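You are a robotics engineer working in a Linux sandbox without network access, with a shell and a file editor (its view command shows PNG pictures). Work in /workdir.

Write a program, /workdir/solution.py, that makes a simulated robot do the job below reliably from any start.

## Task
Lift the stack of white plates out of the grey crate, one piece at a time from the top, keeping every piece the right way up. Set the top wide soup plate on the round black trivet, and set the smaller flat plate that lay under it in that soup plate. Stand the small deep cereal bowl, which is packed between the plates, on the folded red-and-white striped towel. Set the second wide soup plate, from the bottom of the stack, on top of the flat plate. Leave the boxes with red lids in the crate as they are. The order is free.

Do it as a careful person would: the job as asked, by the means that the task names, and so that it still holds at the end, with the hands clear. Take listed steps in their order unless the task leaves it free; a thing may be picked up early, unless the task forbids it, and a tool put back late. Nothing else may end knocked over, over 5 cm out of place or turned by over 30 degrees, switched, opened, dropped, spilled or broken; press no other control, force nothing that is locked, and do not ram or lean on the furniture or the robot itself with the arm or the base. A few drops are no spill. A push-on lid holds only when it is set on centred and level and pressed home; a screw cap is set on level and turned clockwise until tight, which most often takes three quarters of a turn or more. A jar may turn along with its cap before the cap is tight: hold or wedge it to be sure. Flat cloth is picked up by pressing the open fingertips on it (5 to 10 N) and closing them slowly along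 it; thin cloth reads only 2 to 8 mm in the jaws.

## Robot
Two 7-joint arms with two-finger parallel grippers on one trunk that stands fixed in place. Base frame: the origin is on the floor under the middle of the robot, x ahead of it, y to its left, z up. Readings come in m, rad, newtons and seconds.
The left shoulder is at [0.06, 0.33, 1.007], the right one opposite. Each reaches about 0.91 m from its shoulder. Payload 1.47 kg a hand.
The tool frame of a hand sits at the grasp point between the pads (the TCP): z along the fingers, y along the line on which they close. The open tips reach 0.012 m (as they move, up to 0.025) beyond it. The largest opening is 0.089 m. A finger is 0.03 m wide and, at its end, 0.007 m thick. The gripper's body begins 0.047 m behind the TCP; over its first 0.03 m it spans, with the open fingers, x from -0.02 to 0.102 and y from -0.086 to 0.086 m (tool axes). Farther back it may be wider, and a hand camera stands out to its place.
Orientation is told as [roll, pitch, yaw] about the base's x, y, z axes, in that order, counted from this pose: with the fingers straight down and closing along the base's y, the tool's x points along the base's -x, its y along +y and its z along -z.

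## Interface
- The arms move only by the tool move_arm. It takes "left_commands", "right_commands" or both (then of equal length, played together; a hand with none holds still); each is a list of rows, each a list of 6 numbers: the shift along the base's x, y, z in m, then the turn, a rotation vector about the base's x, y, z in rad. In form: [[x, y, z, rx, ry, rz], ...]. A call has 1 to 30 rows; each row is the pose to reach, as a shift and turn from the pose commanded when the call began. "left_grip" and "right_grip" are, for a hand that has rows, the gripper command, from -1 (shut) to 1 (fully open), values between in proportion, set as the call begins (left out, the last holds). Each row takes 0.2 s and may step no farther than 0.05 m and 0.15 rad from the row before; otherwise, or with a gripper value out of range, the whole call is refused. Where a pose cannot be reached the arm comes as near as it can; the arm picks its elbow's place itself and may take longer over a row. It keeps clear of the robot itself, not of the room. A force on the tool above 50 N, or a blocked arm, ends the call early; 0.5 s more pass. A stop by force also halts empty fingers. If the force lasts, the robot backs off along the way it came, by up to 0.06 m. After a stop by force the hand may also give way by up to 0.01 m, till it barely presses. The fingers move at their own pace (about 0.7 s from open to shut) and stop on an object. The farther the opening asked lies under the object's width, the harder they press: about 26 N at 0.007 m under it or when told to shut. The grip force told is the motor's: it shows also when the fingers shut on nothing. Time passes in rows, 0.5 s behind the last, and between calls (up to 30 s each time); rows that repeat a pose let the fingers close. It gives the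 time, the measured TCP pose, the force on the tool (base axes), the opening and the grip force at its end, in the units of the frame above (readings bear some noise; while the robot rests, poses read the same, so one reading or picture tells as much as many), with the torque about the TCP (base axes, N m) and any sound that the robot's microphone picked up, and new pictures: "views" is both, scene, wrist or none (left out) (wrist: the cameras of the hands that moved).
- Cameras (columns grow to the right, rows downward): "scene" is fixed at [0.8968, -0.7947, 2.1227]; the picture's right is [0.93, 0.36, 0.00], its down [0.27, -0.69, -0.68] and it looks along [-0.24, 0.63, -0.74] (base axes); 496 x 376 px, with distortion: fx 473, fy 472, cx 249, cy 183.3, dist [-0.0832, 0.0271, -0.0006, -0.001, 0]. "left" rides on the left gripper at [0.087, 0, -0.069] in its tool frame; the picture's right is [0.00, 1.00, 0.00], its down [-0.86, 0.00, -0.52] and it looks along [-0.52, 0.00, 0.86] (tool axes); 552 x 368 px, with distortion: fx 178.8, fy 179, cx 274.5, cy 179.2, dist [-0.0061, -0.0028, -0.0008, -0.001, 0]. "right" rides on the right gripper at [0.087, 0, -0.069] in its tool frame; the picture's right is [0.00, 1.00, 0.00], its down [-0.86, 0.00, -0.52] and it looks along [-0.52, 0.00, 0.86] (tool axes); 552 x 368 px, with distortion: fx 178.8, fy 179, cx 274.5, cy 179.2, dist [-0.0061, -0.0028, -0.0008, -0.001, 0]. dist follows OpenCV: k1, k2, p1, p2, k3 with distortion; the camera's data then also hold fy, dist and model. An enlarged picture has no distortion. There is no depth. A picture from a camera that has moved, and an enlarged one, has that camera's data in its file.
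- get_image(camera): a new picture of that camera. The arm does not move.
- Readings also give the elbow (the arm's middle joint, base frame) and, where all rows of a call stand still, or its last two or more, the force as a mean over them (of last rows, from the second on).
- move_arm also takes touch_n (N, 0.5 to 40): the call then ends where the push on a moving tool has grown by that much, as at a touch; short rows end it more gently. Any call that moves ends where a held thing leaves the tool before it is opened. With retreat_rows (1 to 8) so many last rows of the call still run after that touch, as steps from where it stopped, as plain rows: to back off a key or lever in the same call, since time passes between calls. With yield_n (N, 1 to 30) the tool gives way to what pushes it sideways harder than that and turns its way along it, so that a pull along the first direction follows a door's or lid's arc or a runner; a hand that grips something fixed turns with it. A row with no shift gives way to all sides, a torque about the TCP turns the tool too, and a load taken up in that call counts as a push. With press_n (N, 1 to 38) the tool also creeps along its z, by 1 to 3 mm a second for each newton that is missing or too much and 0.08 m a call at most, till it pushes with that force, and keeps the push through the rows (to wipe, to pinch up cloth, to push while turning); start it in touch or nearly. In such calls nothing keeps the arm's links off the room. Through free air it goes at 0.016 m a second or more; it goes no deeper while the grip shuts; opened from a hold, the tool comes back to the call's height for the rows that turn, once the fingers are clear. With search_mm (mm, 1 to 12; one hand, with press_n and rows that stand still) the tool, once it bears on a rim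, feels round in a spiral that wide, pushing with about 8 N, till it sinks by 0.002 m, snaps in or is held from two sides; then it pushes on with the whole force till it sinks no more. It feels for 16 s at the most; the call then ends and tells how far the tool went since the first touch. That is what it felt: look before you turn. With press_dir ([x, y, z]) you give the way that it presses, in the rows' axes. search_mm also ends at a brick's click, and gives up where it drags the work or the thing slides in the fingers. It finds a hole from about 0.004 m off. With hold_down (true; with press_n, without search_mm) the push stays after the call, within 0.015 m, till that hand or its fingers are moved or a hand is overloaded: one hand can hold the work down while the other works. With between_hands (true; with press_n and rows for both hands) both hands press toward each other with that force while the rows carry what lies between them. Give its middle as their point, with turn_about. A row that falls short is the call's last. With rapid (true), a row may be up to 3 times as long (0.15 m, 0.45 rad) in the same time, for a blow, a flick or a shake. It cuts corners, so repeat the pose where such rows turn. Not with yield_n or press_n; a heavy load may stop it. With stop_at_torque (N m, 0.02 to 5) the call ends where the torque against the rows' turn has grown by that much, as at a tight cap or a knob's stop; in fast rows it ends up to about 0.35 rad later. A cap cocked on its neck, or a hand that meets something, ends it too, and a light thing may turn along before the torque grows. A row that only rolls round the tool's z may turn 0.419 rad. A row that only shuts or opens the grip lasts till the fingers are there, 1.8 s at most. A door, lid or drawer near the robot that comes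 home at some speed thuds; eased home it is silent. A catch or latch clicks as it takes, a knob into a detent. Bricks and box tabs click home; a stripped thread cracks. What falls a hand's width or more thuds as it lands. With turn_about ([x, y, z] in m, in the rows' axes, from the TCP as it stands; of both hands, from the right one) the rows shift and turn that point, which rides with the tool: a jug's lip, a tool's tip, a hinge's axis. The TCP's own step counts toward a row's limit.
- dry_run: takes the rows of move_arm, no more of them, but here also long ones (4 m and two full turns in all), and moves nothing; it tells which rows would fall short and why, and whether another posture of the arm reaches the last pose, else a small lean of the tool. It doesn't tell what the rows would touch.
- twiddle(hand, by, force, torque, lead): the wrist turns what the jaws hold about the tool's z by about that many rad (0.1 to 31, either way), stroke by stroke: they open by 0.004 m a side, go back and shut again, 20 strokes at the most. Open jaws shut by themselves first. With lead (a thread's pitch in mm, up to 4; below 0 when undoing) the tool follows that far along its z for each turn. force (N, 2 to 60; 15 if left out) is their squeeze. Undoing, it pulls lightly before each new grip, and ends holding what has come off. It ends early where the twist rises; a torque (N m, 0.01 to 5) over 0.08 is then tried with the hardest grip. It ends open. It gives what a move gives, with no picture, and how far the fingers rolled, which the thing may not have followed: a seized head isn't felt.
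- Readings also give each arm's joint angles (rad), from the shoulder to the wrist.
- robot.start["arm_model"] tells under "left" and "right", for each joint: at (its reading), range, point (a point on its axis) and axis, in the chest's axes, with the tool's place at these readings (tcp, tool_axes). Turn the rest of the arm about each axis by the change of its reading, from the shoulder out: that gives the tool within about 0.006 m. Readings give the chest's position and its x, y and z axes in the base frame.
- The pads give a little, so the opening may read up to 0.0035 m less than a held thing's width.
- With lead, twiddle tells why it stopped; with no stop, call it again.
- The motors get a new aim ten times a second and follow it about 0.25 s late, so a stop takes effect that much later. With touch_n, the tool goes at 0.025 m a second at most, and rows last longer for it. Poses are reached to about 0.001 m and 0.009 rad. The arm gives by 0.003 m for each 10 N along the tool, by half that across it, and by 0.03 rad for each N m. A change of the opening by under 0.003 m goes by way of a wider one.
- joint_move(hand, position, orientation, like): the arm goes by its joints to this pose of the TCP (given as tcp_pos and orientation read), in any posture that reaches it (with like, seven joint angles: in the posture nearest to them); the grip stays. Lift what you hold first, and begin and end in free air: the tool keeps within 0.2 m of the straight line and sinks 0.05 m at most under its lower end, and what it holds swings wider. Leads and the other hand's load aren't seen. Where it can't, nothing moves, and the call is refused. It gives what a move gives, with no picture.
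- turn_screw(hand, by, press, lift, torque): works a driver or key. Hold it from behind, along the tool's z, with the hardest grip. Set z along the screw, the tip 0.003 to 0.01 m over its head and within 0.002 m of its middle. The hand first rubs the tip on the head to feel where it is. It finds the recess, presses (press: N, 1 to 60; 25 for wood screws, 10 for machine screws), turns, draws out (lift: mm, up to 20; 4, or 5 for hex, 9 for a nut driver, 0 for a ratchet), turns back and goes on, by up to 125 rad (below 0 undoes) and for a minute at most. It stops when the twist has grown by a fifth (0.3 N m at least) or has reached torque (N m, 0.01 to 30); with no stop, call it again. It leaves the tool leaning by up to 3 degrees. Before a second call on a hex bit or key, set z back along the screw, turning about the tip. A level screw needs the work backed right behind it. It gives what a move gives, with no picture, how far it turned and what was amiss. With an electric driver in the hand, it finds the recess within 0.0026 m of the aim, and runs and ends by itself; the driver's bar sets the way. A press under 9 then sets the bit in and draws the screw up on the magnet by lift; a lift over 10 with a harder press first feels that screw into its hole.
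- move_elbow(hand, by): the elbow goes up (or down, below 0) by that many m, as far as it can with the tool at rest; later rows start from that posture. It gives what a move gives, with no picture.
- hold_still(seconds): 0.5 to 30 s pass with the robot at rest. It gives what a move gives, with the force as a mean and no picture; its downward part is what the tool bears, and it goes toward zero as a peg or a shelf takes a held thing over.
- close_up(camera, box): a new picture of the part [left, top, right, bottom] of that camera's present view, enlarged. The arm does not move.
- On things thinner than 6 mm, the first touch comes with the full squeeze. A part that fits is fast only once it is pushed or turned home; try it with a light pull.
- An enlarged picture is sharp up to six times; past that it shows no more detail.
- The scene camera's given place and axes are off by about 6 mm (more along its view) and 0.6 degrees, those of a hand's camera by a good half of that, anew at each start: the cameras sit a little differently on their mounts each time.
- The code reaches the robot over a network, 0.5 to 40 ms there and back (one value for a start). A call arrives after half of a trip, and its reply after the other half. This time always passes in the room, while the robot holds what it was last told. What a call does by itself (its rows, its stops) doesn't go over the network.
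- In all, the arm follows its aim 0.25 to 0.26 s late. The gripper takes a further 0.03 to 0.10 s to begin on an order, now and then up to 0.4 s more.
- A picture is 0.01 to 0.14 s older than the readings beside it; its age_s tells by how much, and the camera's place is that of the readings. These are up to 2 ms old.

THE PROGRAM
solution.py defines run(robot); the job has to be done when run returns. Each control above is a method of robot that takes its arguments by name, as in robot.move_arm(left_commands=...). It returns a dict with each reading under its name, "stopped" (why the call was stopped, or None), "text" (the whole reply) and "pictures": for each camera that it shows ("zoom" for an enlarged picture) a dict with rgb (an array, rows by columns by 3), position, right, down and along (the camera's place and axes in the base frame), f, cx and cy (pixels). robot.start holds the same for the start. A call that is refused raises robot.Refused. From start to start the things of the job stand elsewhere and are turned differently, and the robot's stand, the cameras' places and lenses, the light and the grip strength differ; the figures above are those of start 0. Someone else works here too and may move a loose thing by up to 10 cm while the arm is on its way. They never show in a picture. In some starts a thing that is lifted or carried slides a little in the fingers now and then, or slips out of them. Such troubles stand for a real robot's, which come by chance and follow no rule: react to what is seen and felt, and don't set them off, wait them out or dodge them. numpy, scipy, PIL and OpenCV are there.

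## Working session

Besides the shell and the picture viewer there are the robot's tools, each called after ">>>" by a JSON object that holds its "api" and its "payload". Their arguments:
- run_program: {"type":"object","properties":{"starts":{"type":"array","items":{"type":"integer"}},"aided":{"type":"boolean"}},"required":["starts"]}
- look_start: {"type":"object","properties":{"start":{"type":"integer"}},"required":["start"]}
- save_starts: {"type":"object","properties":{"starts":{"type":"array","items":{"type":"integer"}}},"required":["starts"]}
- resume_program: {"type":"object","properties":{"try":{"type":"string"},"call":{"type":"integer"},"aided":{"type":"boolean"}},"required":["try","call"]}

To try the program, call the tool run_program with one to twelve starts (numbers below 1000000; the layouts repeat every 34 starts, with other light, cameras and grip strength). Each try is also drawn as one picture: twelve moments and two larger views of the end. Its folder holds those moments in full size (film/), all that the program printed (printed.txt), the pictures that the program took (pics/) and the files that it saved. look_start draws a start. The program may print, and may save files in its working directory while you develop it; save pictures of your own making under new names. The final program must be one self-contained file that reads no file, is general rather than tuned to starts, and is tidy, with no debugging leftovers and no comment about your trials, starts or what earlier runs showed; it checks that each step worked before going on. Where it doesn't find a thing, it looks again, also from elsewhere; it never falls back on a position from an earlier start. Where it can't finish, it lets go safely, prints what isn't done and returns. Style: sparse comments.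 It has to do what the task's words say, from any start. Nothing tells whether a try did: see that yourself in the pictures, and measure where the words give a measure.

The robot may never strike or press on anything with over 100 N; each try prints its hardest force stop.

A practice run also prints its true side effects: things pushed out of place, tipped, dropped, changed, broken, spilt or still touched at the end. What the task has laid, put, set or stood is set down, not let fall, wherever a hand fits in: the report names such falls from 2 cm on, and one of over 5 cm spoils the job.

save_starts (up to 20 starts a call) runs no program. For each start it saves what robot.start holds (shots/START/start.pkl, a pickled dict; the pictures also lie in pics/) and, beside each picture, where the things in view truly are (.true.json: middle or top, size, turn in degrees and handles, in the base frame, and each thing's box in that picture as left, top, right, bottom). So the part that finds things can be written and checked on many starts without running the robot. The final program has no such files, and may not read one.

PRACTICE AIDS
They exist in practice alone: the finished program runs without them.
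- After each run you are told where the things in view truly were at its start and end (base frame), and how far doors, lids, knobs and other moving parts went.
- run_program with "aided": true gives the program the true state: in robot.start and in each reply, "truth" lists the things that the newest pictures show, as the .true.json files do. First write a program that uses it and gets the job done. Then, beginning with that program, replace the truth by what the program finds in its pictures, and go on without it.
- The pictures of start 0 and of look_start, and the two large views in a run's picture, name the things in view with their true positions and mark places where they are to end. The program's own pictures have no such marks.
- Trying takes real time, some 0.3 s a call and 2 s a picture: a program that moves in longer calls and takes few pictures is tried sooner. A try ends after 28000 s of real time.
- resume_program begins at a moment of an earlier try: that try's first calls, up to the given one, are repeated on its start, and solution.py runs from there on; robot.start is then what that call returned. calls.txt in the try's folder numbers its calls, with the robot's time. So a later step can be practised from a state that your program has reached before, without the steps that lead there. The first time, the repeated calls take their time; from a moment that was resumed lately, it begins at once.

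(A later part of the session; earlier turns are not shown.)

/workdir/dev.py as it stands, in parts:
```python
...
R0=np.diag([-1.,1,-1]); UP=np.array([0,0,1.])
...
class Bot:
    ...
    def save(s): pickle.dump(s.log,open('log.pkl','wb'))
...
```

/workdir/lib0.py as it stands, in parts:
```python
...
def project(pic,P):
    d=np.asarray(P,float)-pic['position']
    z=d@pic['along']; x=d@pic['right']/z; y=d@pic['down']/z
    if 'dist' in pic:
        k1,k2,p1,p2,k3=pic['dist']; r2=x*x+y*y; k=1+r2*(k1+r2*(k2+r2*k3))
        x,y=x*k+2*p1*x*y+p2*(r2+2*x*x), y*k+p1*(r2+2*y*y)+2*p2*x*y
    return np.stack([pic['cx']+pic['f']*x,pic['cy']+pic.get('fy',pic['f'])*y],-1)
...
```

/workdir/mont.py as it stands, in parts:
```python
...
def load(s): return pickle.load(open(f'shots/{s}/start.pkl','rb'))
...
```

```bash
cd /workdir && cat lib0.py && cat sheet.py && cat slides.py && cat kin.py && ls runs && cat runs/012_start9/trace.txt
```

```text
import numpy as np, cv2, pickle
from PIL import Image
def project(pic,P):
    d=np.asarray(P,float)-pic['position']
    z=d@pic['along']; x=d@pic['right']/z; y=d@pic['down']/z
    if 'dist' in pic:
        k1,k2,p1,p2,k3=pic['dist']; r2=x*x+y*y; k=1+r2*(k1+r2*(k2+r2*k3))
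        x,y=x*k+2*p1*x*y+p2*(r2+2*x*x), y*k+p1*(r2+2*y*y)+2*p2*x*y
    return np.stack([pic['cx']+pic['f']*x,pic['cy']+pic.get('fy',pic['f'])*y],-1)
def sample(pic,P):
    uv=project(pic,P).astype(np.float32)
    return cv2.remap(pic['rgb'],uv[...,0],uv[...,1],cv2.INTER_CUBIC)
import sys,pickle,numpy as np,cv2
from PIL import Image
log=pickle.load(open(sys.argv[1]+'/log.pkl','rb')); idx=[int(a) for a in sys.argv[2].split(',')]
rot=int(sys.argv[3]) if len(sys.argv)>3 else 0
cols=int(sys.argv[4]) if len(sys.argv)>4 else 4
ims=[]
for i in idx:
    im=list(log[i]['pictures'].values())[0]['rgb']; o=np.zeros((376,552,3),np.uint8); o[:im.shape[0],:im.shape[1]]=im[:376,:552]
    o=np.ascontiguousarray(np.rot90(o,rot)); cv2.putText(o,str(i),(5,20),0,0.7,(255,255,0),2); ims.append(o)
while len(ims)%cols: ims.append(ims[0]*0)
Image.fromarray(np.vstack([np.hstack(ims[i:i+cols]) for i in range(0,len(ims),cols)])).save('view/a.png')
import pickle,sys,numpy as np
from dev import *
np.set_printoptions(precision=1,suppress=True,linewidth=200)
for d in sys.argv[1:]:
    log=pickle.load(open(d+'/log.pkl','rb')); out={}
    for r in log:
        tag=r.get('tag','')
        if tag.split(' ')[0] in('mid','over','hover','down'):
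            n=tag.split(' ')[1]; h='right' if n=='bowl' else 'left'; st=r['state']
            p=np.array(st[h+'_tcp_pos']); R=Rot.from_euler('xyz',st[h+'_orientation']).as_matrix()@R0
            name={'top':'striped soup bowl','last':'striped soup bowl','flat':'side plate','bowl':'cereal bowl'}[n]
            t=max([t for t in r['truth'] if t['name']==name],key=lambda t:t['centre'][2])
            out.setdefault(n,[]).append(1000*R.T@(t['centre']-p))
    print(d[5:],st['left_finger_force'],' '.join('%s %s~%.0f'%(n,np.round(v[0]),np.ptp(v,axis=0).max()) for n,v in out.items()))
import numpy as np
from scipy.spatial.transform import Rotation as Rot
class Kin:
    def __init__(s,start,h):
        m=start['arm_model'][h]; C=np.array(start['chest axes']).T; c=np.array(start['chest position'])
        s.at=np.array(m['at']); s.lo,s.hi=np.array(m['range']).T
        s.pt=np.array(m['point'])@C.T+c; s.ax=np.array(m['axis'])@C.T; s.ax/=np.linalg.norm(s.ax,axis=1)[:,None]
        s.tcp=C@m['tcp']+c; s.R=Rot.from_matrix(C@np.array(m['tool_axes']).T).as_matrix()
    def fk(s,q):
        Rs=Rot.from_rotvec(s.ax*(np.asarray(q)-s.at)[:,None]).as_matrix()
        R=np.eye(3); t=np.zeros(3); P=[];A=[]
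        for i in range(7):
            P.append(R@s.pt[i]+t); A.append(R@s.ax[i])
            t=t+R@(s.pt[i]-Rs[i]@s.pt[i]); R=R@Rs[i]
        return R@s.tcp+t,R@s.R,np.array(P),np.array(A)
    def ik(s,p,R,q,n=60):
        q=np.array(q,float)
        for _ in range(n):
            t,Rt,P,A=s.fk(q); e=np.r_[p-t,0.25*Rot.from_matrix(R@Rt.T).as_rotvec()]
            if np.linalg.norm(e)<2e-4: break
            J=np.vstack([np.cross(A,t-P).T,0.25*A.T])
            dq=J.T@np.linalg.solve(J@J.T+1e-4*np.eye(6),e); dq*=min(1,0.3/np.abs(dq).max())
            q=np.clip(q+dq,s.lo+.03,s.hi-.03)
        return q,np.linalg.norm(e)
003_start1
004_start1
005_start1
006_start1
007_start1
008_start1
009_start0
009_start12
009_start2
009_start9
010_start0
010_start12
010_start2
011_start0
011_start12
011_start2
012_start10
012_start12
012_start13
012_start3
012_start4
012_start5
012_start6
012_start7
012_start8
012_start9
       cereal b [0.75, -0.13, 1.129] t0 | folded t [0.616, 0.177, 0.918] t0 | side pla [0.75, -0.13, 1.168] t0 | striped  [0.75, -0.13, 1.113] t0 | striped  [0.759, -0.125, 1.188] t0 | trivet [0.915, 0.233, 0.919] t0
unroll 4.3 [0.2814, -0.1533, 1.3506] F [0.0, -0.4, 0.8] T [0.03, -0.03, 0.01] w 0.0886 {}
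[0.51, -0.136, 0.126, 0.942, 0.023, 2.332, -0.033]
 7.0 [0.4334, -0.3763, 1.3469] F [-0.1, 1.1, 0.6] T [-0.01, 0.0, -0.04] w 0.0886 {}
[0.593, -1.016, -0.565, 2.171, 0.216, 0.778, -0.716]
cal 9.6 [0.4134, -0.3756, 1.4654] F [-0.1, 0.0, -0.4] T [0.03, 0.0, -0.01] w 0.0886 {}
 11.9 [0.433, -0.3772, 1.3472] F [0.4, 0.3, -1.0] T [-0.04, 0.0, -0.01] w 0.0886 {}
unroll 16.1 [0.2885, 0.1391, 1.3498] F [0.8, 0.1, 0.4] T [0.02, -0.05, 0.0] w 0.0888 {}
[0.482, -0.084, 0.183, 0.887, 0.017, 2.335, -0.014]
 18.8 [0.4543, 0.2374, 1.3164] F [-0.7, 0.4, 0.0] T [0.03, 0.01, 0.04] w 0.0888 {}
[0.38, -0.883, -0.124, 2.4, 0.037, 0.391, -0.138]
cal 21.2 [0.4344, 0.2376, 1.4359] F [0.1, 0.2, 0.3] T [0.0, 0.02, 0.02] w 0.0888 {}
 23.6 [0.454, 0.237, 1.3172] F [0.2, -0.3, 0.2] T [-0.03, -0.04, -0.01] w 0.0888 {}
to 26.8 [0.5978, -0.0198, 1.3054] F [0.5, 0.5, -0.5] T [0.0, -0.02, 0.01] w 0.0275 {}
       oblong b [0.75, -0.13, 1.081] t0 | plastic  [0.75, -0.13, 0.995] t0 | square b [0.75, -0.13, 1.013] t0
pre 27.8 [0.6212, -0.0356, 1.2392] F [0.3, 0.1, 0.2] T [0.03, 0.02, 0.02] w 0.0275 {}
in 30.8 [0.6602, -0.0604, 1.2063] F [0.3, 0.6, 0.5] T [0.0, 0.0, -0.01] w 0.0275 {}
grip 31.7 [0.6607, -0.0606, 1.2065] F [0.7, -0.5, 0.4] T [0.01, 0.01, -0.03] w 0.0126 {}
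grip 33.8 [0.6609, -0.0607, 1.206] F [-0.4, -0.8, -0.7] T [0.29, 0.4, -0.03] w 0.0038 {}
       striped  [0.76, -0.125, 1.188] t0
lift 37.1 [0.6605, -0.0603, 1.2573] F [-0.8, 0.1, -5.8] T [0.35, 0.55, -0.01] w 0.0038 {}
       striped  [0.759, -0.125, 1.244] t2
plan [0.14  3.072 0.515 0.032]
mid 40.5 [0.7348, 0.172, 1.2594] F [0.2, 0.3, -5.0] T [0.09, 0.54, 0.0] w 0.0123 {}
       cereal b [0.749, -0.131, 1.129] t0 | dish soa [1.06, 0.23, 1.022] t0 | oblong b [0.75, -0.13, 1.08] t0 | side pla [0.737, -0.147, 1.168] t5 | striped  [0.844, 0.156, 1.181] t27
plan [0.14  3.072 0.515 0.032]
over 43.0 [0.7672, 0.2707, 1.2562] F [0.2, -0.8, -5.8] T [0.01, 0.53, -0.02] w 0.0123 {}
       striped  [0.878, 0.271, 1.179] t27
plan [0.14  3.072 0.515 0.032]
hover 46.2 [0.767, 0.2713, 1.0821] F [-0.7, -0.1, -4.2] T [-0.03, 0.36, -0.02] w 0.0109 {}
       striped  [0.869, 0.273, 0.986] t36
plan [0.14  3.072 0.515 0.032]
down 48.3 [0.7674, 0.2713, 1.0057] F [0.3, 1.2, -2.8] T [0.04, 0.19, 0.11] w 0.005 {}
       striped  [0.901, 0.271, 0.959] t8
touch 50.9 [0.7668, 0.2706, 0.9839] F [-0.3, 0.9, -0.4] T [-0.17, 0.18, 0.07] w 0.0041 {'stopped in row 10 (left hand)': 'the force on the tool changed by as much as was asked; the c'}
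       striped  [0.904, 0.27, 0.953] t1
grip 53.0 [0.7673, 0.2715, 0.9829] F [-0.5, -0.4, 0.2] T [-0.02, 0.04, 0.0] w 0.0221 {}
out 54.9 [0.7257, 0.2737, 1.0114] F [-0.6, -0.5, -0.1] T [0.05, 0.02, 0.01] w 0.0221 {}
up 56.5 [0.687, 0.2741, 1.17] F [-0.3, -0.1, -0.3] T [-0.01, 0.01, 0.0] w 0.0221 {}
       striped  [0.904, 0.271, 0.952] t0
home 60.1 [0.454, 0.2366, 1.3151] F [-0.5, 0.4, -0.5] T [0.02, 0.01, 0.04] w 0.0221 {}
to 63.3 [0.5855, -0.0399, 1.2758] F [1.0, -0.6, -0.4] T [0.04, 0.02, 0.0] w 0.0241 {}
pre 64.5 [0.6118, -0.059, 1.212] F [0.5, -0.6, 0.5] T [0.01, -0.02, 0.0] w 0.0241 {}
in 67.4 [0.6536, -0.0876, 1.1912] F [-0.7, -0.3, -0.2] T [0.04, 0.03, -0.01] w 0.0241 {}
grip 68.4 [0.6534, -0.0876, 1.1908] F [-0.4, 0.0, -2.4] T [0.01, 0.03, -0.02] w 0.0132 {}
grip 69.7 [0.6535, -0.0875, 1.1911] F [0.3, 0.7, -0.3] T [0.12, 0.17, 0.04] w 0.0038 {}
       cereal b [0.75, -0.131, 1.129] t0 | side pla [0.743, -0.154, 1.173] t2
lift 72.3 [0.6537, -0.0892, 1.2414] F [0.1, 0.3, -4.0] T [0.24, 0.27, -0.01] w 0.0061 {}
       side pla [0.737, -0.151, 1.193] t21
plan [0.234 3.072 0.517 0.021]
mid 75.7 [0.7576, 0.1678, 1.2413] F [0.2, 0.1, -3.4] T [0.1, 0.33, 0.03] w 0.0063 {}
       side pla [0.857, 0.141, 1.191] t22
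plan [0.234 3.072 0.517 0.021]
over 78.1 [0.8021, 0.2787, 1.2415] F [0.1, -0.6, -3.0] T [0.01, 0.33, 0.03] w 0.0063 {}
       side pla [0.905, 0.27, 1.191] t22
plan [0.234 3.072 0.517 0.021]
hover 80.9 [0.8028, 0.2788, 1.0848] F [0.4, 0.5, -2.8] T [0.02, 0.33, 0.03] w 0.0057 {}
       side pla [0.903, 0.27, 1.026] t28
plan [0.234 3.072 0.517 0.021]
down 82.7 [0.8037, 0.2779, 1.0303] F [-0.6, 0.0, -2.2] T [0.0, 0.13, -0.06] w 0.0035 {}
       side pla [0.908, 0.268, 0.979] t20 | striped  [0.912, 0.27, 0.952] t0
touch 83.9 [0.8038, 0.2777, 1.0262] F [-0.7, 0.5, -2.1] T [0.03, 0.16, 0.03] w 0.0035 {'stopped in row 3 (left hand)': 'the force on the tool changed by as much as was asked; the c'}
       side pla [0.909, 0.268, 0.977] t18 | striped  [0.913, 0.27, 0.952] t0
open 85.2 [0.8064, 0.2779, 1.0302] F [-2.1, -0.5, -0.4] T [-0.01, 0.09, -0.02] w 0.0121 {}
pivot 86.8 [0.8079, 0.2765, 1.0255] F [-2.0, -0.1, -1.5] T [-0.04, 0.06, 0.0] w 0.0121 {}
open 88.0 [0.8123, 0.277, 1.0312] F [-2.4, 0.1, -0.8] T [0.03, 0.03, -0.02] w 0.0267 {}
slide 0.090 91.4 [0.8236, 0.2764, 0.9915] F [-2.7, 0.6, -1.0] T [0.03, 0.05, 0.01] w 0.0267 {}
       dish soa [1.061, 0.23, 1.022] t0 | side pla [0.921, 0.267, 0.956] t1 | striped  [0.914, 0.27, 0.952] t0
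slide 0.110 93.7 [0.8033, 0.2775, 1.0049] F [0.2, -0.4, 0.1] T [-0.01, -0.02, -0.01] w 0.0263 {}
       side pla [0.918, 0.267, 0.949] t2
out 94.9 [0.7895, 0.2786, 1.0311] F [0.5, 0.4, 0.6] T [0.02, -0.01, -0.02] w 0.0263 {}
up 96.4 [0.7488, 0.2787, 1.1708] F [0.5, 0.0, -0.2] T [-0.05, 0.03, 0.02] w 0.0263 {}
home 99.9 [0.4553, 0.2381, 1.3149] F [-0.5, 0.0, -0.6] T [0.01, -0.02, -0.04] w 0.0263 {}
park 102.5 [0.3302, 0.5798, 1.3306] F [0.1, 0.4, 0.2] T [0.02, 0.03, 0.0] w 0.0263 {}
psi 25 [(np.float64(0.6153955213992931), np.float64(2.722713633111154)), (np.float64(0.620754009865599), np.float64(3.141592653589793))]
to 105.8 [0.6488, -0.1342, 1.2839] F [-0.1, -0.6, 1.2] T [0.04, -0.02, 0.01] w 0.0337 {}
pre 107.7 [0.6716, -0.1, 1.2069] F [-0.3, 0.5, -0.5] T [0.0, 0.0, 0.01] w 0.0337 {}
in 110.5 [0.6834, -0.1052, 1.1534] F [0.3, 0.4, 0.8] T [-0.02, 0.0, 0.0] w 0.0337 {}
grip 111.4 [0.6834, -0.1052, 1.1533] F [0.0, 0.1, -0.1] T [0.02, -0.03, 0.01] w 0.0197 {}
grip 112.7 [0.6836, -0.1055, 1.1534] F [0.3, -0.8, 0.0] T [0.01, -0.11, -0.06] w 0.0133 {}
lift 115.3 [0.6827, -0.1067, 1.2026] F [0.7, 0.0, -2.6] T [0.08, 0.21, -0.02] w 0.0133 {}
       cereal b [0.749, -0.131, 1.177] t1
plan [0.163 3.211 0.621 0.058]
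mid 118.1 [0.5869, 0.0886, 1.2023] F [0.1, -0.1, -3.2] T [0.04, 0.26, -0.02] w 0.0133 {}
       cereal b [0.658, 0.084, 1.177] t1
plan [0.163 3.211 0.621 0.058]
over 120.4 [0.5451, 0.1721, 1.1735] F [0.3, -0.6, -3.3] T [-0.02, 0.26, 0.04] w 0.0133 {}
       cereal b [0.616, 0.177, 1.148] t1
plan [0.163 3.211 0.621 0.058]
hover 122.4 [0.5442, 0.1716, 1.0952] F [0.4, -0.6, -3.3] T [-0.03, 0.22, -0.02] w 0.0133 {}
       cereal b [0.615, 0.177, 1.07] t1
plan [0.163 3.211 0.621 0.058]
down 124.4 [0.5461, 0.1722, 1.0211] F [0.6, 0.3, -3.6] T [-0.04, 0.21, 0.02] w 0.0133 {}
       cereal b [0.617, 0.177, 0.995] t1
touch 127.8 [0.5448, 0.172, 0.9859] F [-0.7, -0.9, -1.3] T [-0.02, 0.05, -0.02] w 0.0133 {'stopped in row 14 (right hand)': 'the force on the tool changed by as much as was asked; the c'}
       cereal b [0.616, 0.176, 0.961] t1
grip 129.2 [0.5447, 0.172, 0.9859] F [-0.2, 0.4, 0.1] T [0.01, 0.01, 0.01] w 0.0278 {}
out 130.9 [0.5325, 0.1716, 1.0334] F [0.4, -0.1, -0.5] T [0.04, 0.01, 0.0] w 0.0278 {}
up 132.2 [0.4924, 0.1724, 1.1706] F [-0.4, -0.8, -0.2] T [0.0, 0.03, 0.01] w 0.0278 {}
       cereal b [0.615, 0.176, 0.961] t0
back 133.8 [0.4491, 0.0508, 1.299] F [-0.3, 1.1, 0.0] T [-0.05, 0.02, 0.02] w 0.0278 {}
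home 136.5 [0.4339, -0.3786, 1.3476] F [0.1, 0.8, -0.2] T [-0.03, 0.02, -0.05] w 0.0278 {}
home 139.1 [0.4548, 0.2377, 1.3151] F [0.5, 0.2, 1.0] T [-0.02, -0.01, -0.09] w 0.0263 {}
to 142.4 [0.5902, -0.0229, 1.2313] F [0.7, 0.0, 0.3] T [0.0, 0.0, 0.02] w 0.0283 {}
pre 143.4 [0.6134, -0.0394, 1.1653] F [0.4, 0.2, 0.0] T [-0.01, 0.03, -0.03] w 0.0283 {}
in 146.4 [0.651, -0.0647, 1.1315] F [0.1, -0.8, -0.9] T [0.01, 0.0, 0.01] w 0.0283 {}
grip 147.5 [0.651, -0.0645, 1.131] F [0.7, 0.3, -0.4] T [-0.01, 0.05, 0.0] w 0.0136 {}
grip 148.8 [0.6509, -0.0645, 1.1305] F [-0.4, 0.1, -0.2] T [0.1, 0.15, 0.05] w 0.0041 {}
lift 151.4 [0.6519, -0.0642, 1.1821] F [0.8, 0.3, -5.2] T [0.33, 0.49, 0.0] w 0.0041 {}
       striped  [0.751, -0.13, 1.167] t1
plan [0.149 3.072 0.55  0.035]
mid 154.8 [0.7536, 0.1749, 1.1817] F [-0.1, -1.3, -5.0] T [0.12, 0.58, 0.01] w 0.0041 {}
       striped  [0.869, 0.149, 1.166] t1
plan [0.149 3.072 0.55  0.035]
over 158.0 [0.7954, 0.2785, 1.1832] F [-0.1, 0.0, -4.6] T [0.05, 0.58, 0.01] w 0.0041 {}
       striped  [0.914, 0.27, 1.167] t1
plan [0.149 3.072 0.55  0.035]
hover 160.1 [0.7964, 0.2785, 1.1034] F [0.4, -0.3, -5.5] T [0.07, 0.62, -0.01] w 0.0041 {}
       striped  [0.915, 0.271, 1.087] t1
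plan [0.149 3.072 0.55  0.035]
down 162.0 [0.7969, 0.2773, 1.0412] F [-1.3, -0.9, -5.4] T [0.04, 0.57, -0.04] w 0.0041 {}
       dish soa [1.065, 0.23, 1.023] t2 | striped  [0.915, 0.27, 1.011] t5
touch 165.7 [0.7967, 0.2786, 1.0034] F [-0.1, 0.7, -2.9] T [0.03, 0.33, 0.05] w 0.0041 {'stopped in row 15 (left hand)': 'the force on the tool changed by as much as was asked; the c'}
       dish soa [1.062, 0.23, 1.022] t0 | striped  [0.915, 0.271, 0.975] t4
open 167.0 [0.7989, 0.2783, 1.0061] F [-1.7, 0.9, -2.5] T [-0.02, 0.05, 0.01] w 0.0122 {}
       dish soa [1.063, 0.23, 1.022] t0 | striped  [0.917, 0.271, 0.974] t4
slide 0.112 168.9 [0.7904, 0.2785, 1.0044] F [-1.0, -0.2, -1.4] T [-0.02, 0.08, 0.02] w 0.0162 {}
       striped  [0.916, 0.271, 0.971] t1
slide 0.132 171.0 [0.7726, 0.2796, 1.0202] F [-0.4, -0.1, -0.7] T [0.02, -0.04, 0.02] w 0.0162 {}
       striped  [0.915, 0.271, 0.969] t2
out 172.4 [0.7531, 0.2805, 1.0427] F [-0.1, -0.4, 0.4] T [0.02, -0.01, 0.0] w 0.0162 {}
up 173.7 [0.7138, 0.2824, 1.1695] F [0.3, 0.1, -0.8] T [0.01, 0.01, -0.02] w 0.0162 {}
home 177.3 [0.4541, 0.2365, 1.3158] F [0.4, 0.0, 0.5] T [-0.02, -0.02, 0.02] w 0.0162 {}
```

```bash
cd /workdir && python slides.py runs/012_start{3,4,5,6,7,8,9,10,12,13} && for s in 3 4 6; do echo == $s; grep -n "" runs/012_start$s/trace.txt | tail -32 | head -22 | cut -c1-170; done
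```

```text
012_start3 24.4 top [  1.  55. 105.]~384 flat [-1. 31. 99.]~1 bowl [-19.  65.  45.]~1 last [ -1.  55. 109.]~10
012_start4 23.1 top [  2.  55. 106.]~327 flat [-2. 31. 96.]~1 bowl [-22.  64.  35.]~3 last [ -1.  48. 112.]~14
012_start5 26.0 top [  1.  55. 106.]~365 flat [-0. 31. 98.]~1 bowl [-20.  63.  36.]~2 last [  1.  54. 109.]~1
012_start6 26.6 top [  4.  54. 106.]~309 flat [-0. 30. 97.]~1 bowl [-19.  63.  36.]~1 last [ -0.  49. 119.]~1
012_start7 26.3 top [ -0.  55. 105.]~348 flat [ 1. 30. 98.]~1 bowl [-19.  64.  38.]~2 last [  1.  55. 106.]~1
012_start8 26.3 top [ -2.  55. 106.]~304 flat [ 1. 30. 97.]~1 bowl [-25.  59.  64.]~26 last [ -2.  54. 109.]~1
012_start9 26.0 top [  8.  -1. 135.]~410 flat [ -2.  -7. 114.]~29 bowl [-14.  63.  40.]~1 last [  0.  55. 106.]~3
012_start10 26.6 top [ -3.  53. 108.]~370 flat [-1. 31. 97.]~1 bowl [-13.  62.  39.]~1 last [ -2.  53. 109.]~1
012_start12 26.2 top [  4.  53. 106.]~380 flat [ 2. 31. 98.]~1 bowl [-30.  64.  27.]~1 last [  4.  53. 107.]~1
012_start13 26.2 top [  2.  56. 104.]~372 flat [ 1. 31. 98.]~1 bowl [-25.  63.  30.]~1 last [  1.  55. 105.]~1
== 3
101:back 136.4 [0.4499, 0.0489, 1.3005] F [0.1, 0.9, -0.2] T [-0.01, 0.01, 0.0] w 0.0277 {}
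102:home 139.9 [0.4325, -0.378, 1.3455] F [1.2, -0.2, 0.6] T [0.0, 0.0, 0.01] w 0.0277 {}
103:home 142.5 [0.4551, 0.2364, 1.3155] F [0.0, 0.1, -0.3] T [0.02, -0.02, 0.0] w 0.0265 {}
104:to 145.8 [0.5886, -0.0227, 1.233] F [1.2, 0.2, 0.6] T [-0.03, -0.03, -0.02] w 0.0276 {}
105:pre 146.8 [0.6158, -0.0404, 1.1646] F [-0.1, -1.0, 0.0] T [0.07, 0.03, -0.02] w 0.0276 {}
106:in 149.6 [0.6507, -0.0622, 1.133] F [-0.7, -0.3, -0.4] T [0.0, 0.0, 0.03] w 0.0276 {}
107:grip 150.5 [0.6507, -0.0622, 1.1331] F [0.4, -0.6, 0.5] T [-0.01, -0.03, 0.03] w 0.0124 {}
108:grip 152.6 [0.6506, -0.0622, 1.1324] F [-0.3, -0.7, 0.4] T [0.17, 0.26, 0.01] w 0.004 {}
109:lift 155.1 [0.6518, -0.0659, 1.1838] F [0.8, -0.4, -4.4] T [0.35, 0.53, 0.0] w 0.004 {}
110:       striped  [0.752, -0.134, 1.167] t1
111:plan [0.151 2.583 0.561 0.041]
112:mid 158.5 [0.7413, 0.1908, 1.1838] F [0.2, -0.5, -5.0] T [0.34, 0.56, 0.03] w 0.004 {}
113:       striped  [0.843, 0.125, 1.167] t1
114:plan [0.151 2.583 0.561 0.041]
115:over 160.9 [0.7794, 0.2991, 1.1832] F [0.1, -0.4, -5.4] T [0.35, 0.56, 0.0] w 0.0052 {}
116:       striped  [0.884, 0.233, 1.156] t2
117:plan [0.151 2.583 0.561 0.041]
118:hover 162.9 [0.7794, 0.2982, 1.1054] F [-0.9, -0.2, -4.6] T [0.32, 0.54, 0.02] w 0.0053 {}
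119:       striped  [0.883, 0.231, 1.076] t4
120:plan [0.151 2.583 0.561 0.041]
121:down 164.9 [0.7811, 0.2977, 1.0408] F [0.3, -0.8, -5.3] T [0.32, 0.52, -0.02] w 0.0053 {}
122:       striped  [0.883, 0.233, 0.998] t10
== 4
102:home 138.7 [0.4328, -0.3787, 1.3477] F [0.3, 0.0, -0.1] T [0.01, -0.02, 0.02] w 0.0276 {}
103:home 142.0 [0.4552, 0.2403, 1.3165] F [0.0, -1.0, 0.4] T [-0.02, 0.01, -0.02] w 0.0264 {}
104:to 145.4 [0.5891, -0.0249, 1.232] F [0.5, 0.2, -0.5] T [-0.03, 0.01, -0.02] w 0.0286 {}
105:pre 146.5 [0.6124, -0.0388, 1.1622] F [0.0, 0.6, -1.0] T [0.0, -0.04, 0.03] w 0.0286 {}
106:in 150.2 [0.6535, -0.0662, 1.1354] F [-0.1, -0.6, 0.2] T [-0.02, -0.02, -0.04] w 0.0286 {}
107:grip 151.2 [0.6536, -0.0659, 1.1348] F [0.3, 0.1, -1.8] T [0.0, -0.01, -0.02] w 0.0127 {}
108:grip 153.2 [0.654, -0.0659, 1.1352] F [0.0, 0.5, -0.9] T [0.32, 0.51, 0.02] w 0.004 {}
109:       oblong b [0.751, -0.131, 1.081] t0 | striped  [0.752, -0.131, 1.117] t1
110:lift 156.5 [0.6507, -0.0638, 1.1843] F [0.6, 0.5, -4.6] T [0.37, 0.48, 0.01] w 0.0069 {}
111:       oblong b [0.751, -0.13, 1.081] t0 | striped  [0.749, -0.131, 1.158] t4
112:plan [0.163 2.304 0.601 0.035]
113:mid 159.9 [0.7479, 0.1672, 1.1854] F [-0.2, 0.3, -5.2] T [0.42, 0.44, -0.04] w 0.006 {}
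114:       striped  [0.835, 0.085, 1.161] t3
115:plan [0.163 2.304 0.601 0.035]
116:over 162.3 [0.79, 0.2659, 1.1818] F [0.5, 1.2, -5.0] T [0.47, 0.39, 0.01] w 0.0052 {}
117:       striped  [0.869, 0.175, 1.16] t2
118:plan [0.163 2.304 0.601 0.035]
119:hover 164.3 [0.7929, 0.2682, 1.1051] F [-0.3, 1.3, -5.8] T [0.46, 0.39, 0.0] w 0.005 {}
120:       striped  [0.873, 0.178, 1.084] t1
121:plan [0.163 2.304 0.601 0.035]
122:down 166.3 [0.7895, 0.2655, 1.0415] F [0.3, -0.4, -5.3] T [0.45, 0.38, 0.03] w 0.0073 {}
123:       striped  [0.867, 0.178, 0.991] t14
== 6
103:home 139.9 [0.4363, -0.377, 1.343] F [0.4, 0.4, -0.9] T [-0.01, -0.03, -0.04] w 0.0281 {}
104:home 142.5 [0.4548, 0.2389, 1.3147] F [0.0, 0.4, 0.3] T [-0.02, 0.01, -0.04] w 0.0263 {}
105:to 145.8 [0.6355, -0.0298, 1.2316] F [0.4, -0.6, 1.0] T [-0.04, 0.0, 0.03] w 0.0282 {}
106:pre 146.9 [0.6615, -0.044, 1.1677] F [0.7, -0.4, -0.9] T [0.03, -0.03, 0.0] w 0.0282 {}
107:in 150.0 [0.6998, -0.0678, 1.1303] F [0.3, -0.9, -0.1] T [-0.04, 0.05, 0.01] w 0.0282 {}
108:grip 150.9 [0.6999, -0.0678, 1.1302] F [0.1, -0.7, -0.1] T [0.01, 0.03, -0.02] w 0.0131 {}
109:grip 152.2 [0.6997, -0.0675, 1.1292] F [0.3, -0.6, 0.9] T [0.2, 0.22, -0.01] w 0.0039 {}
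110:       oblong b [0.8, -0.129, 1.081] t1 | striped  [0.8, -0.129, 1.113] t1
111:lift 154.8 [0.7003, -0.0679, 1.1815] F [0.3, 0.3, -0.7] T [0.32, 0.55, 0.01] w 0.0039 {}
112:       oblong b [0.804, -0.134, 1.081] t0 | striped  [0.804, -0.133, 1.161] t2
113:plan [0.162 2.443 0.596 0.042]
114:mid 157.9 [0.7744, 0.149, 1.1807] F [-0.1, 0.8, -0.3] T [0.4, 0.49, -0.01] w 0.0051 {}
115:       striped  [0.873, 0.072, 1.152] t3
116:plan [0.162 2.443 0.596 0.042]
117:over 160.9 [0.8074, 0.2421, 1.1821] F [0.0, 0.7, -0.1] T [0.36, 0.49, -0.01] w 0.0051 {}
118:       striped  [0.904, 0.161, 1.154] t3
119:plan [0.162 2.443 0.596 0.042]
120:hover 162.9 [0.8068, 0.2401, 1.1044] F [0.1, 0.6, -0.4] T [0.44, 0.49, -0.01] w 0.0051 {}
121:       striped  [0.902, 0.158, 1.076] t3
122:plan [0.162 2.443 0.596 0.042]
123:down 164.9 [0.8074, 0.2401, 1.0431] F [0.7, 0.1, 0.0] T [0.39, 0.47, -0.01] w 0.0051 {}
124:       striped  [0.9, 0.161, 1.001] t9
```

```bash
cd /workdir && grep -A26 "^psi" runs/012_start8/trace.txt | cut -c1-170; cat runs/012_start9/printed.txt | head -30; head -60 runs/012_start9/calls.txt | cut -c1-200
```

```text
psi 25 [(np.float64(0.5785762148973667), np.float64(2.722713633111154)), (np.float64(0.563716015103358), np.float64(3.141592653589793))]
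to 104.5 [0.5986, -0.1302, 1.2835] F [-0.3, -0.1, 0.7] T [-0.02, 0.01, -0.01] w 0.0345 {}
pre 105.8 [0.6209, -0.1005, 1.2064] F [0.3, 1.3, -0.4] T [-0.02, 0.0, 0.0] w 0.0345 {}
in 108.5 [0.6336, -0.1065, 1.1538] F [-0.5, -0.2, 0.2] T [-0.02, -0.01, -0.01] w 0.0345 {}
grip 109.4 [0.6336, -0.1064, 1.1538] F [0.6, 0.3, -0.3] T [0.04, -0.02, 0.02] w 0.0204 {}
grip 110.7 [0.6337, -0.1064, 1.1546] F [0.0, 0.8, 2.0] T [-0.15, -0.27, 0.12] w 0.0129 {}
       cereal b [0.701, -0.131, 1.13] t1 | striped  [0.7, -0.131, 1.113] t0
lift 113.2 [0.6337, -0.1055, 1.203] F [0.5, -0.5, -4.2] T [0.05, 0.21, 0.0] w 0.0069 {}
       cereal b [0.697, -0.129, 1.14] t12 | striped  [0.7, -0.13, 1.114] t0
plan [0.143 3.211 0.564 0.034]
mid 115.8 [0.5276, 0.0638, 1.2025] F [-0.4, -0.2, -3.6] T [0.03, 0.25, -0.01] w 0.0053 {}
       cereal b [0.601, 0.059, 1.15] t3 | oblong b [0.7, -0.126, 1.083] t4 | striped  [0.7, -0.123, 1.115] t4
plan [0.143 3.211 0.564 0.034]
over 118.0 [0.4832, 0.1363, 1.2033] F [-0.3, -0.2, -4.1] T [-0.03, 0.17, 0.0] w 0.0064 {}
       cereal b [0.539, 0.136, 1.12] t27
plan [0.143 3.211 0.564 0.034]
hover 120.3 [0.4836, 0.1366, 1.0963] F [0.7, -0.1, -3.0] T [-0.01, 0.17, 0.0] w 0.0064 {}
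       cereal b [0.539, 0.136, 1.013] t28
plan [0.143 3.211 0.564 0.034]
down 122.3 [0.4828, 0.1346, 1.0205] F [0.7, 0.4, -1.1] T [0.06, -0.01, 0.03] w 0.0046 {}
       cereal b [0.559, 0.135, 0.962] t3 | folded t [0.555, 0.141, 0.918] t0
touch 123.4 [0.483, 0.1351, 1.0195] F [-0.2, -1.5, -1.1] T [-0.04, 0.06, -0.11] w 0.004 {'stopped in row 3 (right hand)': 'the force on the tool changed by as much as was
       cereal b [0.56, 0.135, 0.962] t2
grip 124.7 [0.483, 0.1353, 1.0198] F [0.3, -0.3, -0.4] T [0.0, -0.02, 0.03] w 0.028 {}
out 126.2 [0.4697, 0.1347, 1.0686] F [-0.9, 0.1, 0.4] T [0.0, -0.01, -0.01] w 0.028 {}
up 127.5 [0.4287, 0.1359, 1.1701] F [1.1, -0.3, 0.5] T [0.01, -0.03, -0.01] w 0.028 {}
       cereal b [0.558, 0.135, 0.961] t0
1 0.1 s get_image
2 4.3 s move_arm
3 7.0 s move_arm
4 7.1 s get_image
5 7.1 s close_up
6 9.6 s move_arm
7 9.6 s close_up
8 11.9 s move_arm
9 16.1 s move_arm
10 18.8 s move_arm
11 18.8 s get_image
12 18.9 s close_up
13 21.2 s move_arm
14 21.2 s close_up
15 23.6 s move_arm
16 26.8 s move_arm
17 26.9 s get_image
18 26.9 s close_up
19 27.8 s move_arm
20 27.9 s get_image
21 30.8 s move_arm
22 31.7 s move_arm
23 33.8 s move_arm
24 33.8 s get_image
25 37.1 s move_arm
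26 37.1 s get_image
27 40.5 s move_arm
28 40.5 s get_image
29 43.0 s move_arm
30 43.1 s get_image
31 46.2 s move_arm
32 46.2 s get_image
33 48.3 s move_arm
34 48.3 s get_image
35 50.9 s move_arm
36 50.9 s get_image
37 53.0 s move_arm
38 54.9 s move_arm
39 56.5 s move_arm
40 56.6 s get_image
41 60.1 s move_arm
42 60.1 s get_image
43 60.2 s close_up
44 63.3 s move_arm
45 63.3 s get_image
46 63.4 s close_up
47 64.5 s move_arm
48 64.5 s get_image
49 67.4 s move_arm
50 68.4 s move_arm
51 69.7 s move_arm
52 69.7 s get_image
53 72.3 s move_arm
54 72.3 s get_image
55 75.7 s move_arm
56 75.7 s get_image
57 78.1 s move_arm
58 78.1 s get_image
59 80.9 s move_arm
60 80.9 s get_image
```

```bash
cd /workdir && tail -14 runs/012_start6/trace.txt | cut -c1-150; grep -c . runs/012_start6/trace.txt; python - <<'E'
import pickle
log=pickle.load(open('runs/012_start9/log.pkl','rb'))
print([(i,r.get('tag')) for i,r in enumerate(log) if r.get('tag')])
import glob
for d in sorted(glob.glob('runs/01[12]_start*')):
    try: log=pickle.load(open(d+'/log.pkl','rb'))
    except Exception as e: continue
    print(d,[ (r['state']['left_finger_force'],r['state']['right_finger_force']) for r in log if r.get('tag','').startswith('lift')])
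E
python sheet.py runs/012_start9 4,5,7,8,11,12 0 3
```

```text
       striped  [0.902, 0.158, 1.076] t3
plan [0.162 2.443 0.596 0.042]
down 164.9 [0.8074, 0.2401, 1.0431] F [0.7, 0.1, 0.0] T [0.39, 0.47, -0.01] w 0.0051 {}
       striped  [0.9, 0.161, 1.001] t9
touch 168.3 [0.808, 0.2408, 1.0052] F [-0.4, 0.2, 0.2] T [0.13, 0.09, 0.02] w 0.0041 {'stopped in row 14 (left hand)': 'the force on the tool changed 
       striped  [0.899, 0.165, 0.952] t0 | striped  [0.903, 0.161, 0.972] t4
open 169.5 [0.811, 0.239, 1.0087] F [-3.3, 1.2, -2.9] T [0.03, 0.06, -0.05] w 0.0123 {}
       striped  [0.905, 0.161, 0.972] t4
slide 0.112 171.6 [0.8036, 0.2454, 1.004] F [0.1, 0.1, 0.0] T [-0.04, 0.03, 0.02] w 0.0158 {}
       striped  [0.901, 0.164, 0.969] t4
slide 0.132 173.8 [0.7914, 0.2554, 1.0202] F [-0.2, -0.8, 0.0] T [0.0, 0.03, -0.01] w 0.0158 {}
out 175.1 [0.7763, 0.2674, 1.0414] F [0.2, 0.6, -0.2] T [-0.04, 0.03, -0.02] w 0.0158 {}
up 176.5 [0.736, 0.2654, 1.1707] F [0.1, -0.3, 0.1] T [0.01, -0.01, -0.05] w 0.0158 {}
home 179.8 [0.4558, 0.2387, 1.3159] F [0.3, -1.4, -0.1] T [0.04, 0.02, 0.05] w 0.0158 {}
134
[(1, 'survey'), (2, 'survey_zoom'), (3, 'cal'), (4, 'survey'), (5, 'survey_zoom'), (6, 'cal'), (7, 'view striped soup bowl'), (8, 'view striped soup bowl_zoom'), (9, 'pre striped soup bowl'), (11, 'lift striped soup bowl'), (12, 'mid top'), (13, 'over top'), (14, 'hover top'), (15, 'down top'), (17, 'after top'), (18, 'survey'), (19, 'survey_zoom'), (20, 'view side plate'), (21, 'view side plate_zoom'), (22, 'pre side plate'), (24, 'lift side plate'), (25, 'mid flat'), (26, 'over flat'), (27, 'hover flat'), (28, 'down flat'), (32, 'after flat'), (33, 'survey'), (34, 'survey_zoom'), (35, 'survey'), (36, 'survey_zoom'), (37, 'view cereal bowl'), (38, 'view cereal bowl_zoom'),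 (39, 'pre cereal bowl'), (41, 'lift cereal bowl'), (42, 'mid bowl'), (43, 'over bowl'), (44, 'hover bowl'), (45, 'down bowl'), (47, 'after bowl'), (48, 'survey'), (49, 'survey_zoom'), (50, 'survey'), (51, 'survey_zoom'), (52, 'view striped soup bowl'), (53, 'view striped soup bowl_zoom'), (54, 'pre striped soup bowl'), (56, 'lift striped soup bowl'), (57, 'mid last'), (58, 'over last'), (59, 'hover last'), (60, 'down last'), (65, 'after last'), (66, 'survey'), (67, 'survey_zoom')]
runs/011_start0 [(24.7, 0.0), (24.7, 0.1), (0.0, 25.6), (24.7, 0.0)]
runs/011_start12 [(26.9, 0.0), (26.9, 0.0)]
runs/011_start2 [(26.7, 0.0), (26.4, 0.2), (0.0, 28.4), (26.2, 0.1)]
runs/012_start10 [(27.0, 0.0), (27.6, 0.1), (0.2, 27.6), (26.2, 0.0)]
runs/012_start12 [(26.3, 0.1), (26.3, 0.2), (0.1, 28.0), (27.4, 0.0)]
runs/012_start13 [(26.1, 0.1), (26.3, 0.1), (0.0, 28.2), (26.5, 0.0)]
runs/012_start3 [(23.1, 0.2), (23.9, 0.1), (0.0, 25.3), (23.3, 0.1)]
runs/012_start4 [(21.2, 0.1), (22.3, 0.0), (0.0, 23.0), (22.4, 0.1)]
runs/012_start5 [(25.9, 0.1), (26.4, 0.1), (0.0, 28.1), (26.2, 0.0)]
runs/012_start6 [(26.0, 0.0), (26.7, 0.1), (0.1, 27.9), (25.8, 0.0)]
runs/012_start7 [(26.7, 0.1), (27.0, 0.0), (0.1, 27.7), (26.1, 0.0)]
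runs/012_start8 [(26.5, 0.1), (26.5, 0.0), (0.1, 27.9), (26.1, 0.0)]
runs/012_start9 [(26.5, 0.0), (27.6, 0.0), (0.1, 27.6), (25.6, 0.0)]
```

View /workdir/view/a.png

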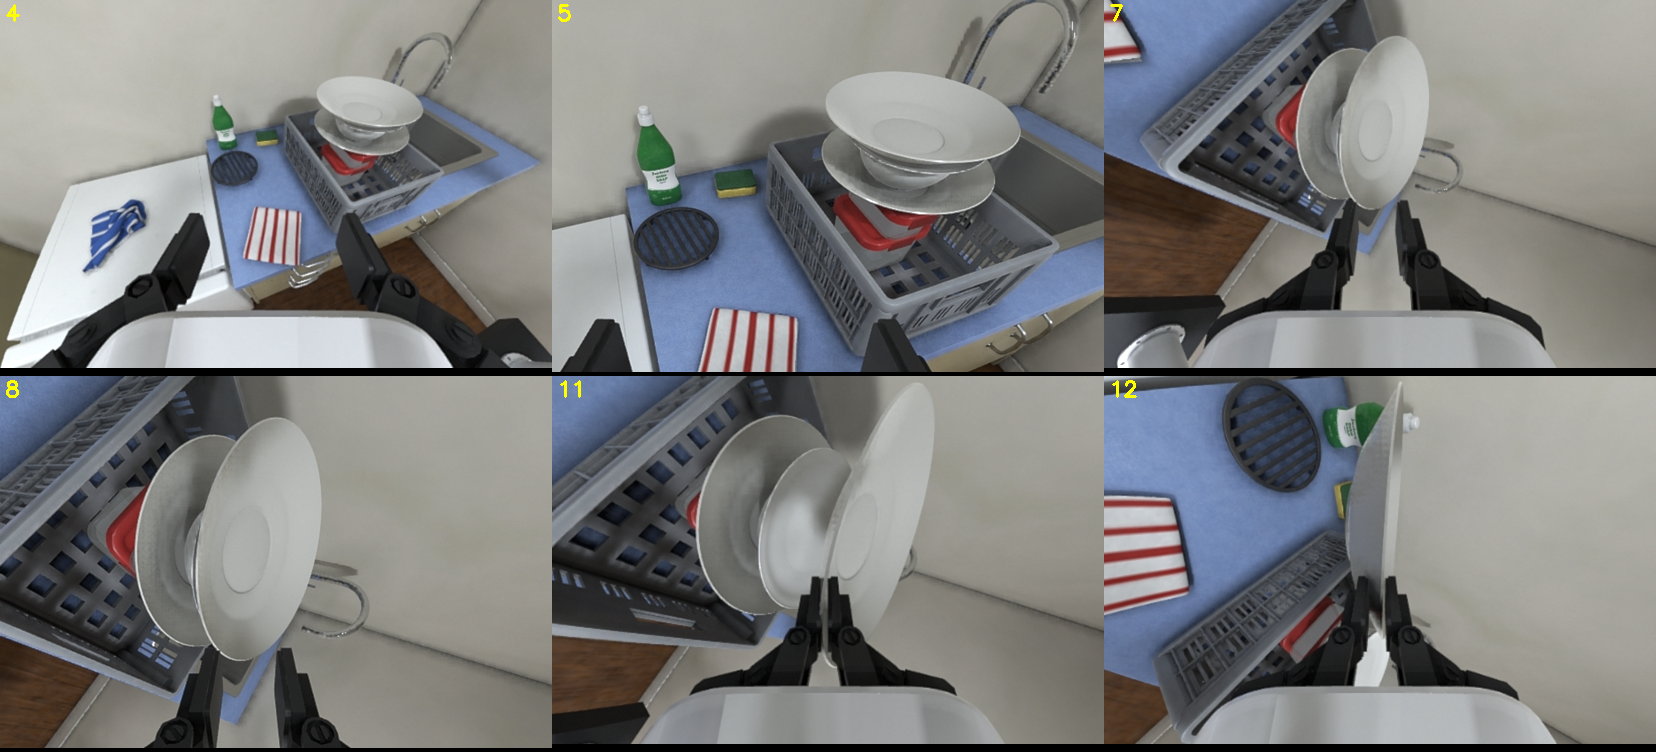

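```bash
cd /workdir && python - <<'E'
import pickle,numpy as np,cv2
from PIL import Image
from dev import *
from lib0 import project
log=pickle.load(open('runs/012_start4/log.pkl','rb'))
r=log[6]; pic=r['pictures']['zoom']; st=r['state']
print({k:v for k,v in pic.items() if k!='rgb'},pic['rgb'].shape)
p=np.array(st['left_tcp_pos']);R=Rot.from_euler('xyz',st['left_orientation']).as_matrix()@R0
print(R.T@(pic['position']-p),R.T@pic['right'],R.T@pic['down'],R.T@pic['along'],st['left_gripper_width'])
im=cv2.resize(pic['rgb'],None,fx=2.5,fy=2.5,interpolation=cv2.INTER_CUBIC)
im=(255*(im/255.)**0.6).astype(np.uint8)
w=st['left_gripper_width']/2
for s in(-1,1):
  for x in(-.015,.015):
    for y in (w,w+.007):
      for z in (0.012,-0.0055):
        u=project(pic,p+R@[x,s*y,z]); cv2.circle(im,tuple(int(a) for a in (u+.5)*2.5-.5),2,(255,0,0),-1)
Image.fromarray(im).save('view/a.png')
E
```

```text
{'position': array([0.3294, 0.2477, 1.4663]), 'right': array([-0.1036, -0.9946,  0.0014]), 'down': array([ 0.0723, -0.0089, -0.9973]), 'along': array([ 0.992 , -0.1032,  0.0728]), 'f': 444.1, 'cx': 271.4, 'cy': 25.6, 'age_s': 0.033} (372, 552, 3)
[ 0.08682342  0.0017887  -0.06852236] [-1.34692808e-04  9.99981552e-01 -9.78443421e-04] [-8.56180308e-01 -6.55350737e-04 -5.16593302e-01] [-5.16650966e-01  7.41611694e-04  8.56204011e-01] 0.089
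```

View /workdir/view/a.png

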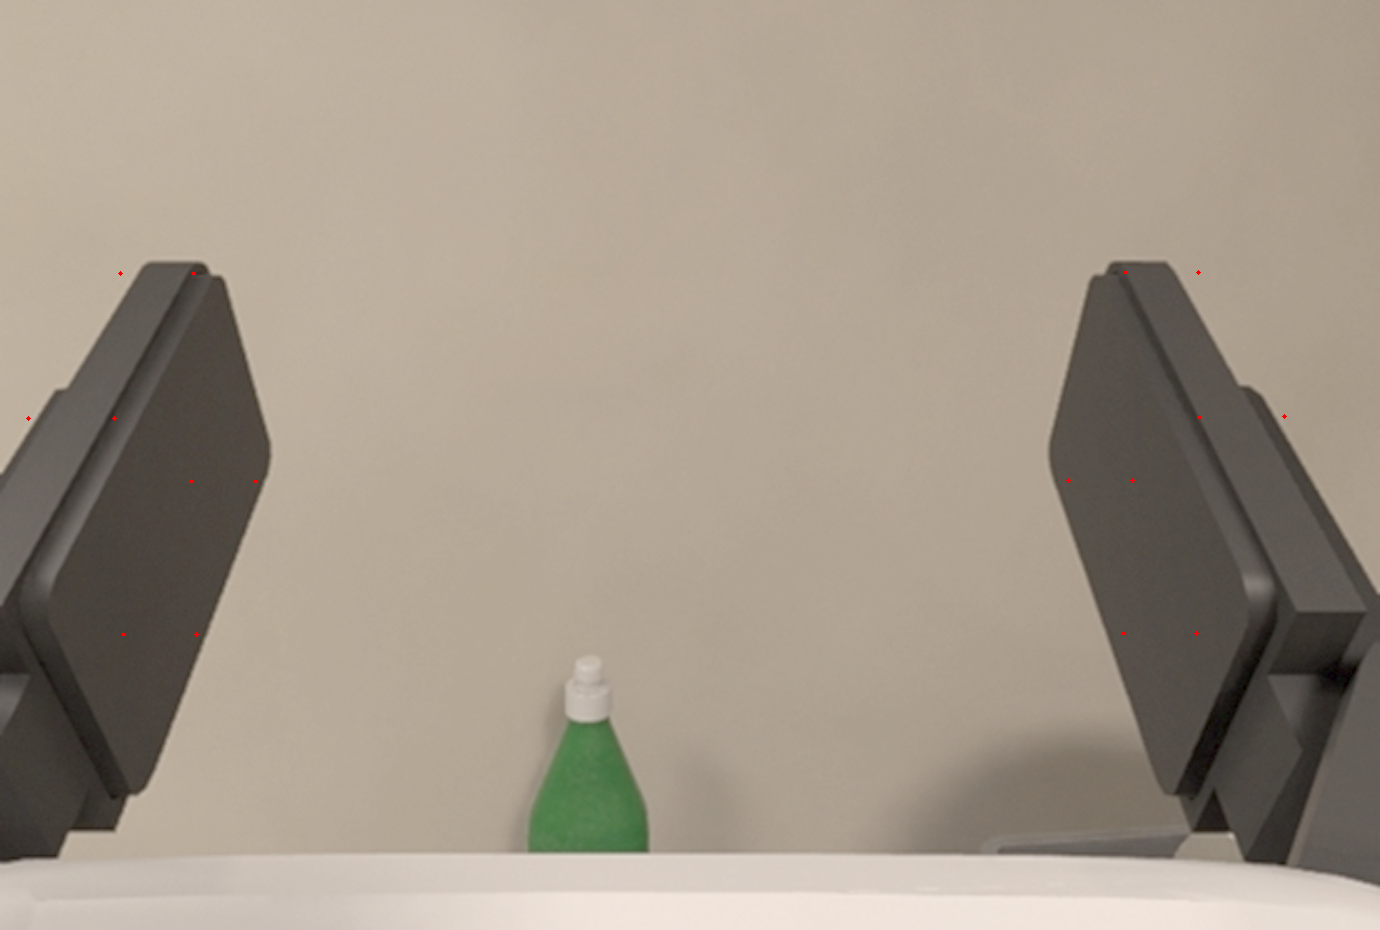

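```bash
cd /workdir && python - <<'E'
import pickle,numpy as np,cv2
from PIL import Image
from dev import *
ims=[]
for run,tags in (('012_start4',['view striped soup bowl_zoom','view side plate_zoom','view cereal bowl_zoom']),('012_start7',['view striped soup bowl_zoom','view side plate_zoom','view cereal bowl_zoom'])):
    log=pickle.load(open('runs/%s/log.pkl'%run,'rb'))
    row=[]
    for t in tags:
        r=[r for r in log if r.get('tag')==t][0]; im=r['pictures']['zoom']['rgb'][:372,110:400]
        row.append(cv2.resize(im,None,fx=1.7,fy=1.7,interpolation=cv2.INTER_CUBIC))
    ims.append(np.hstack(row))
Image.fromarray(np.vstack(ims)).save('view/a.png')
E
```

```text
(no output)
```

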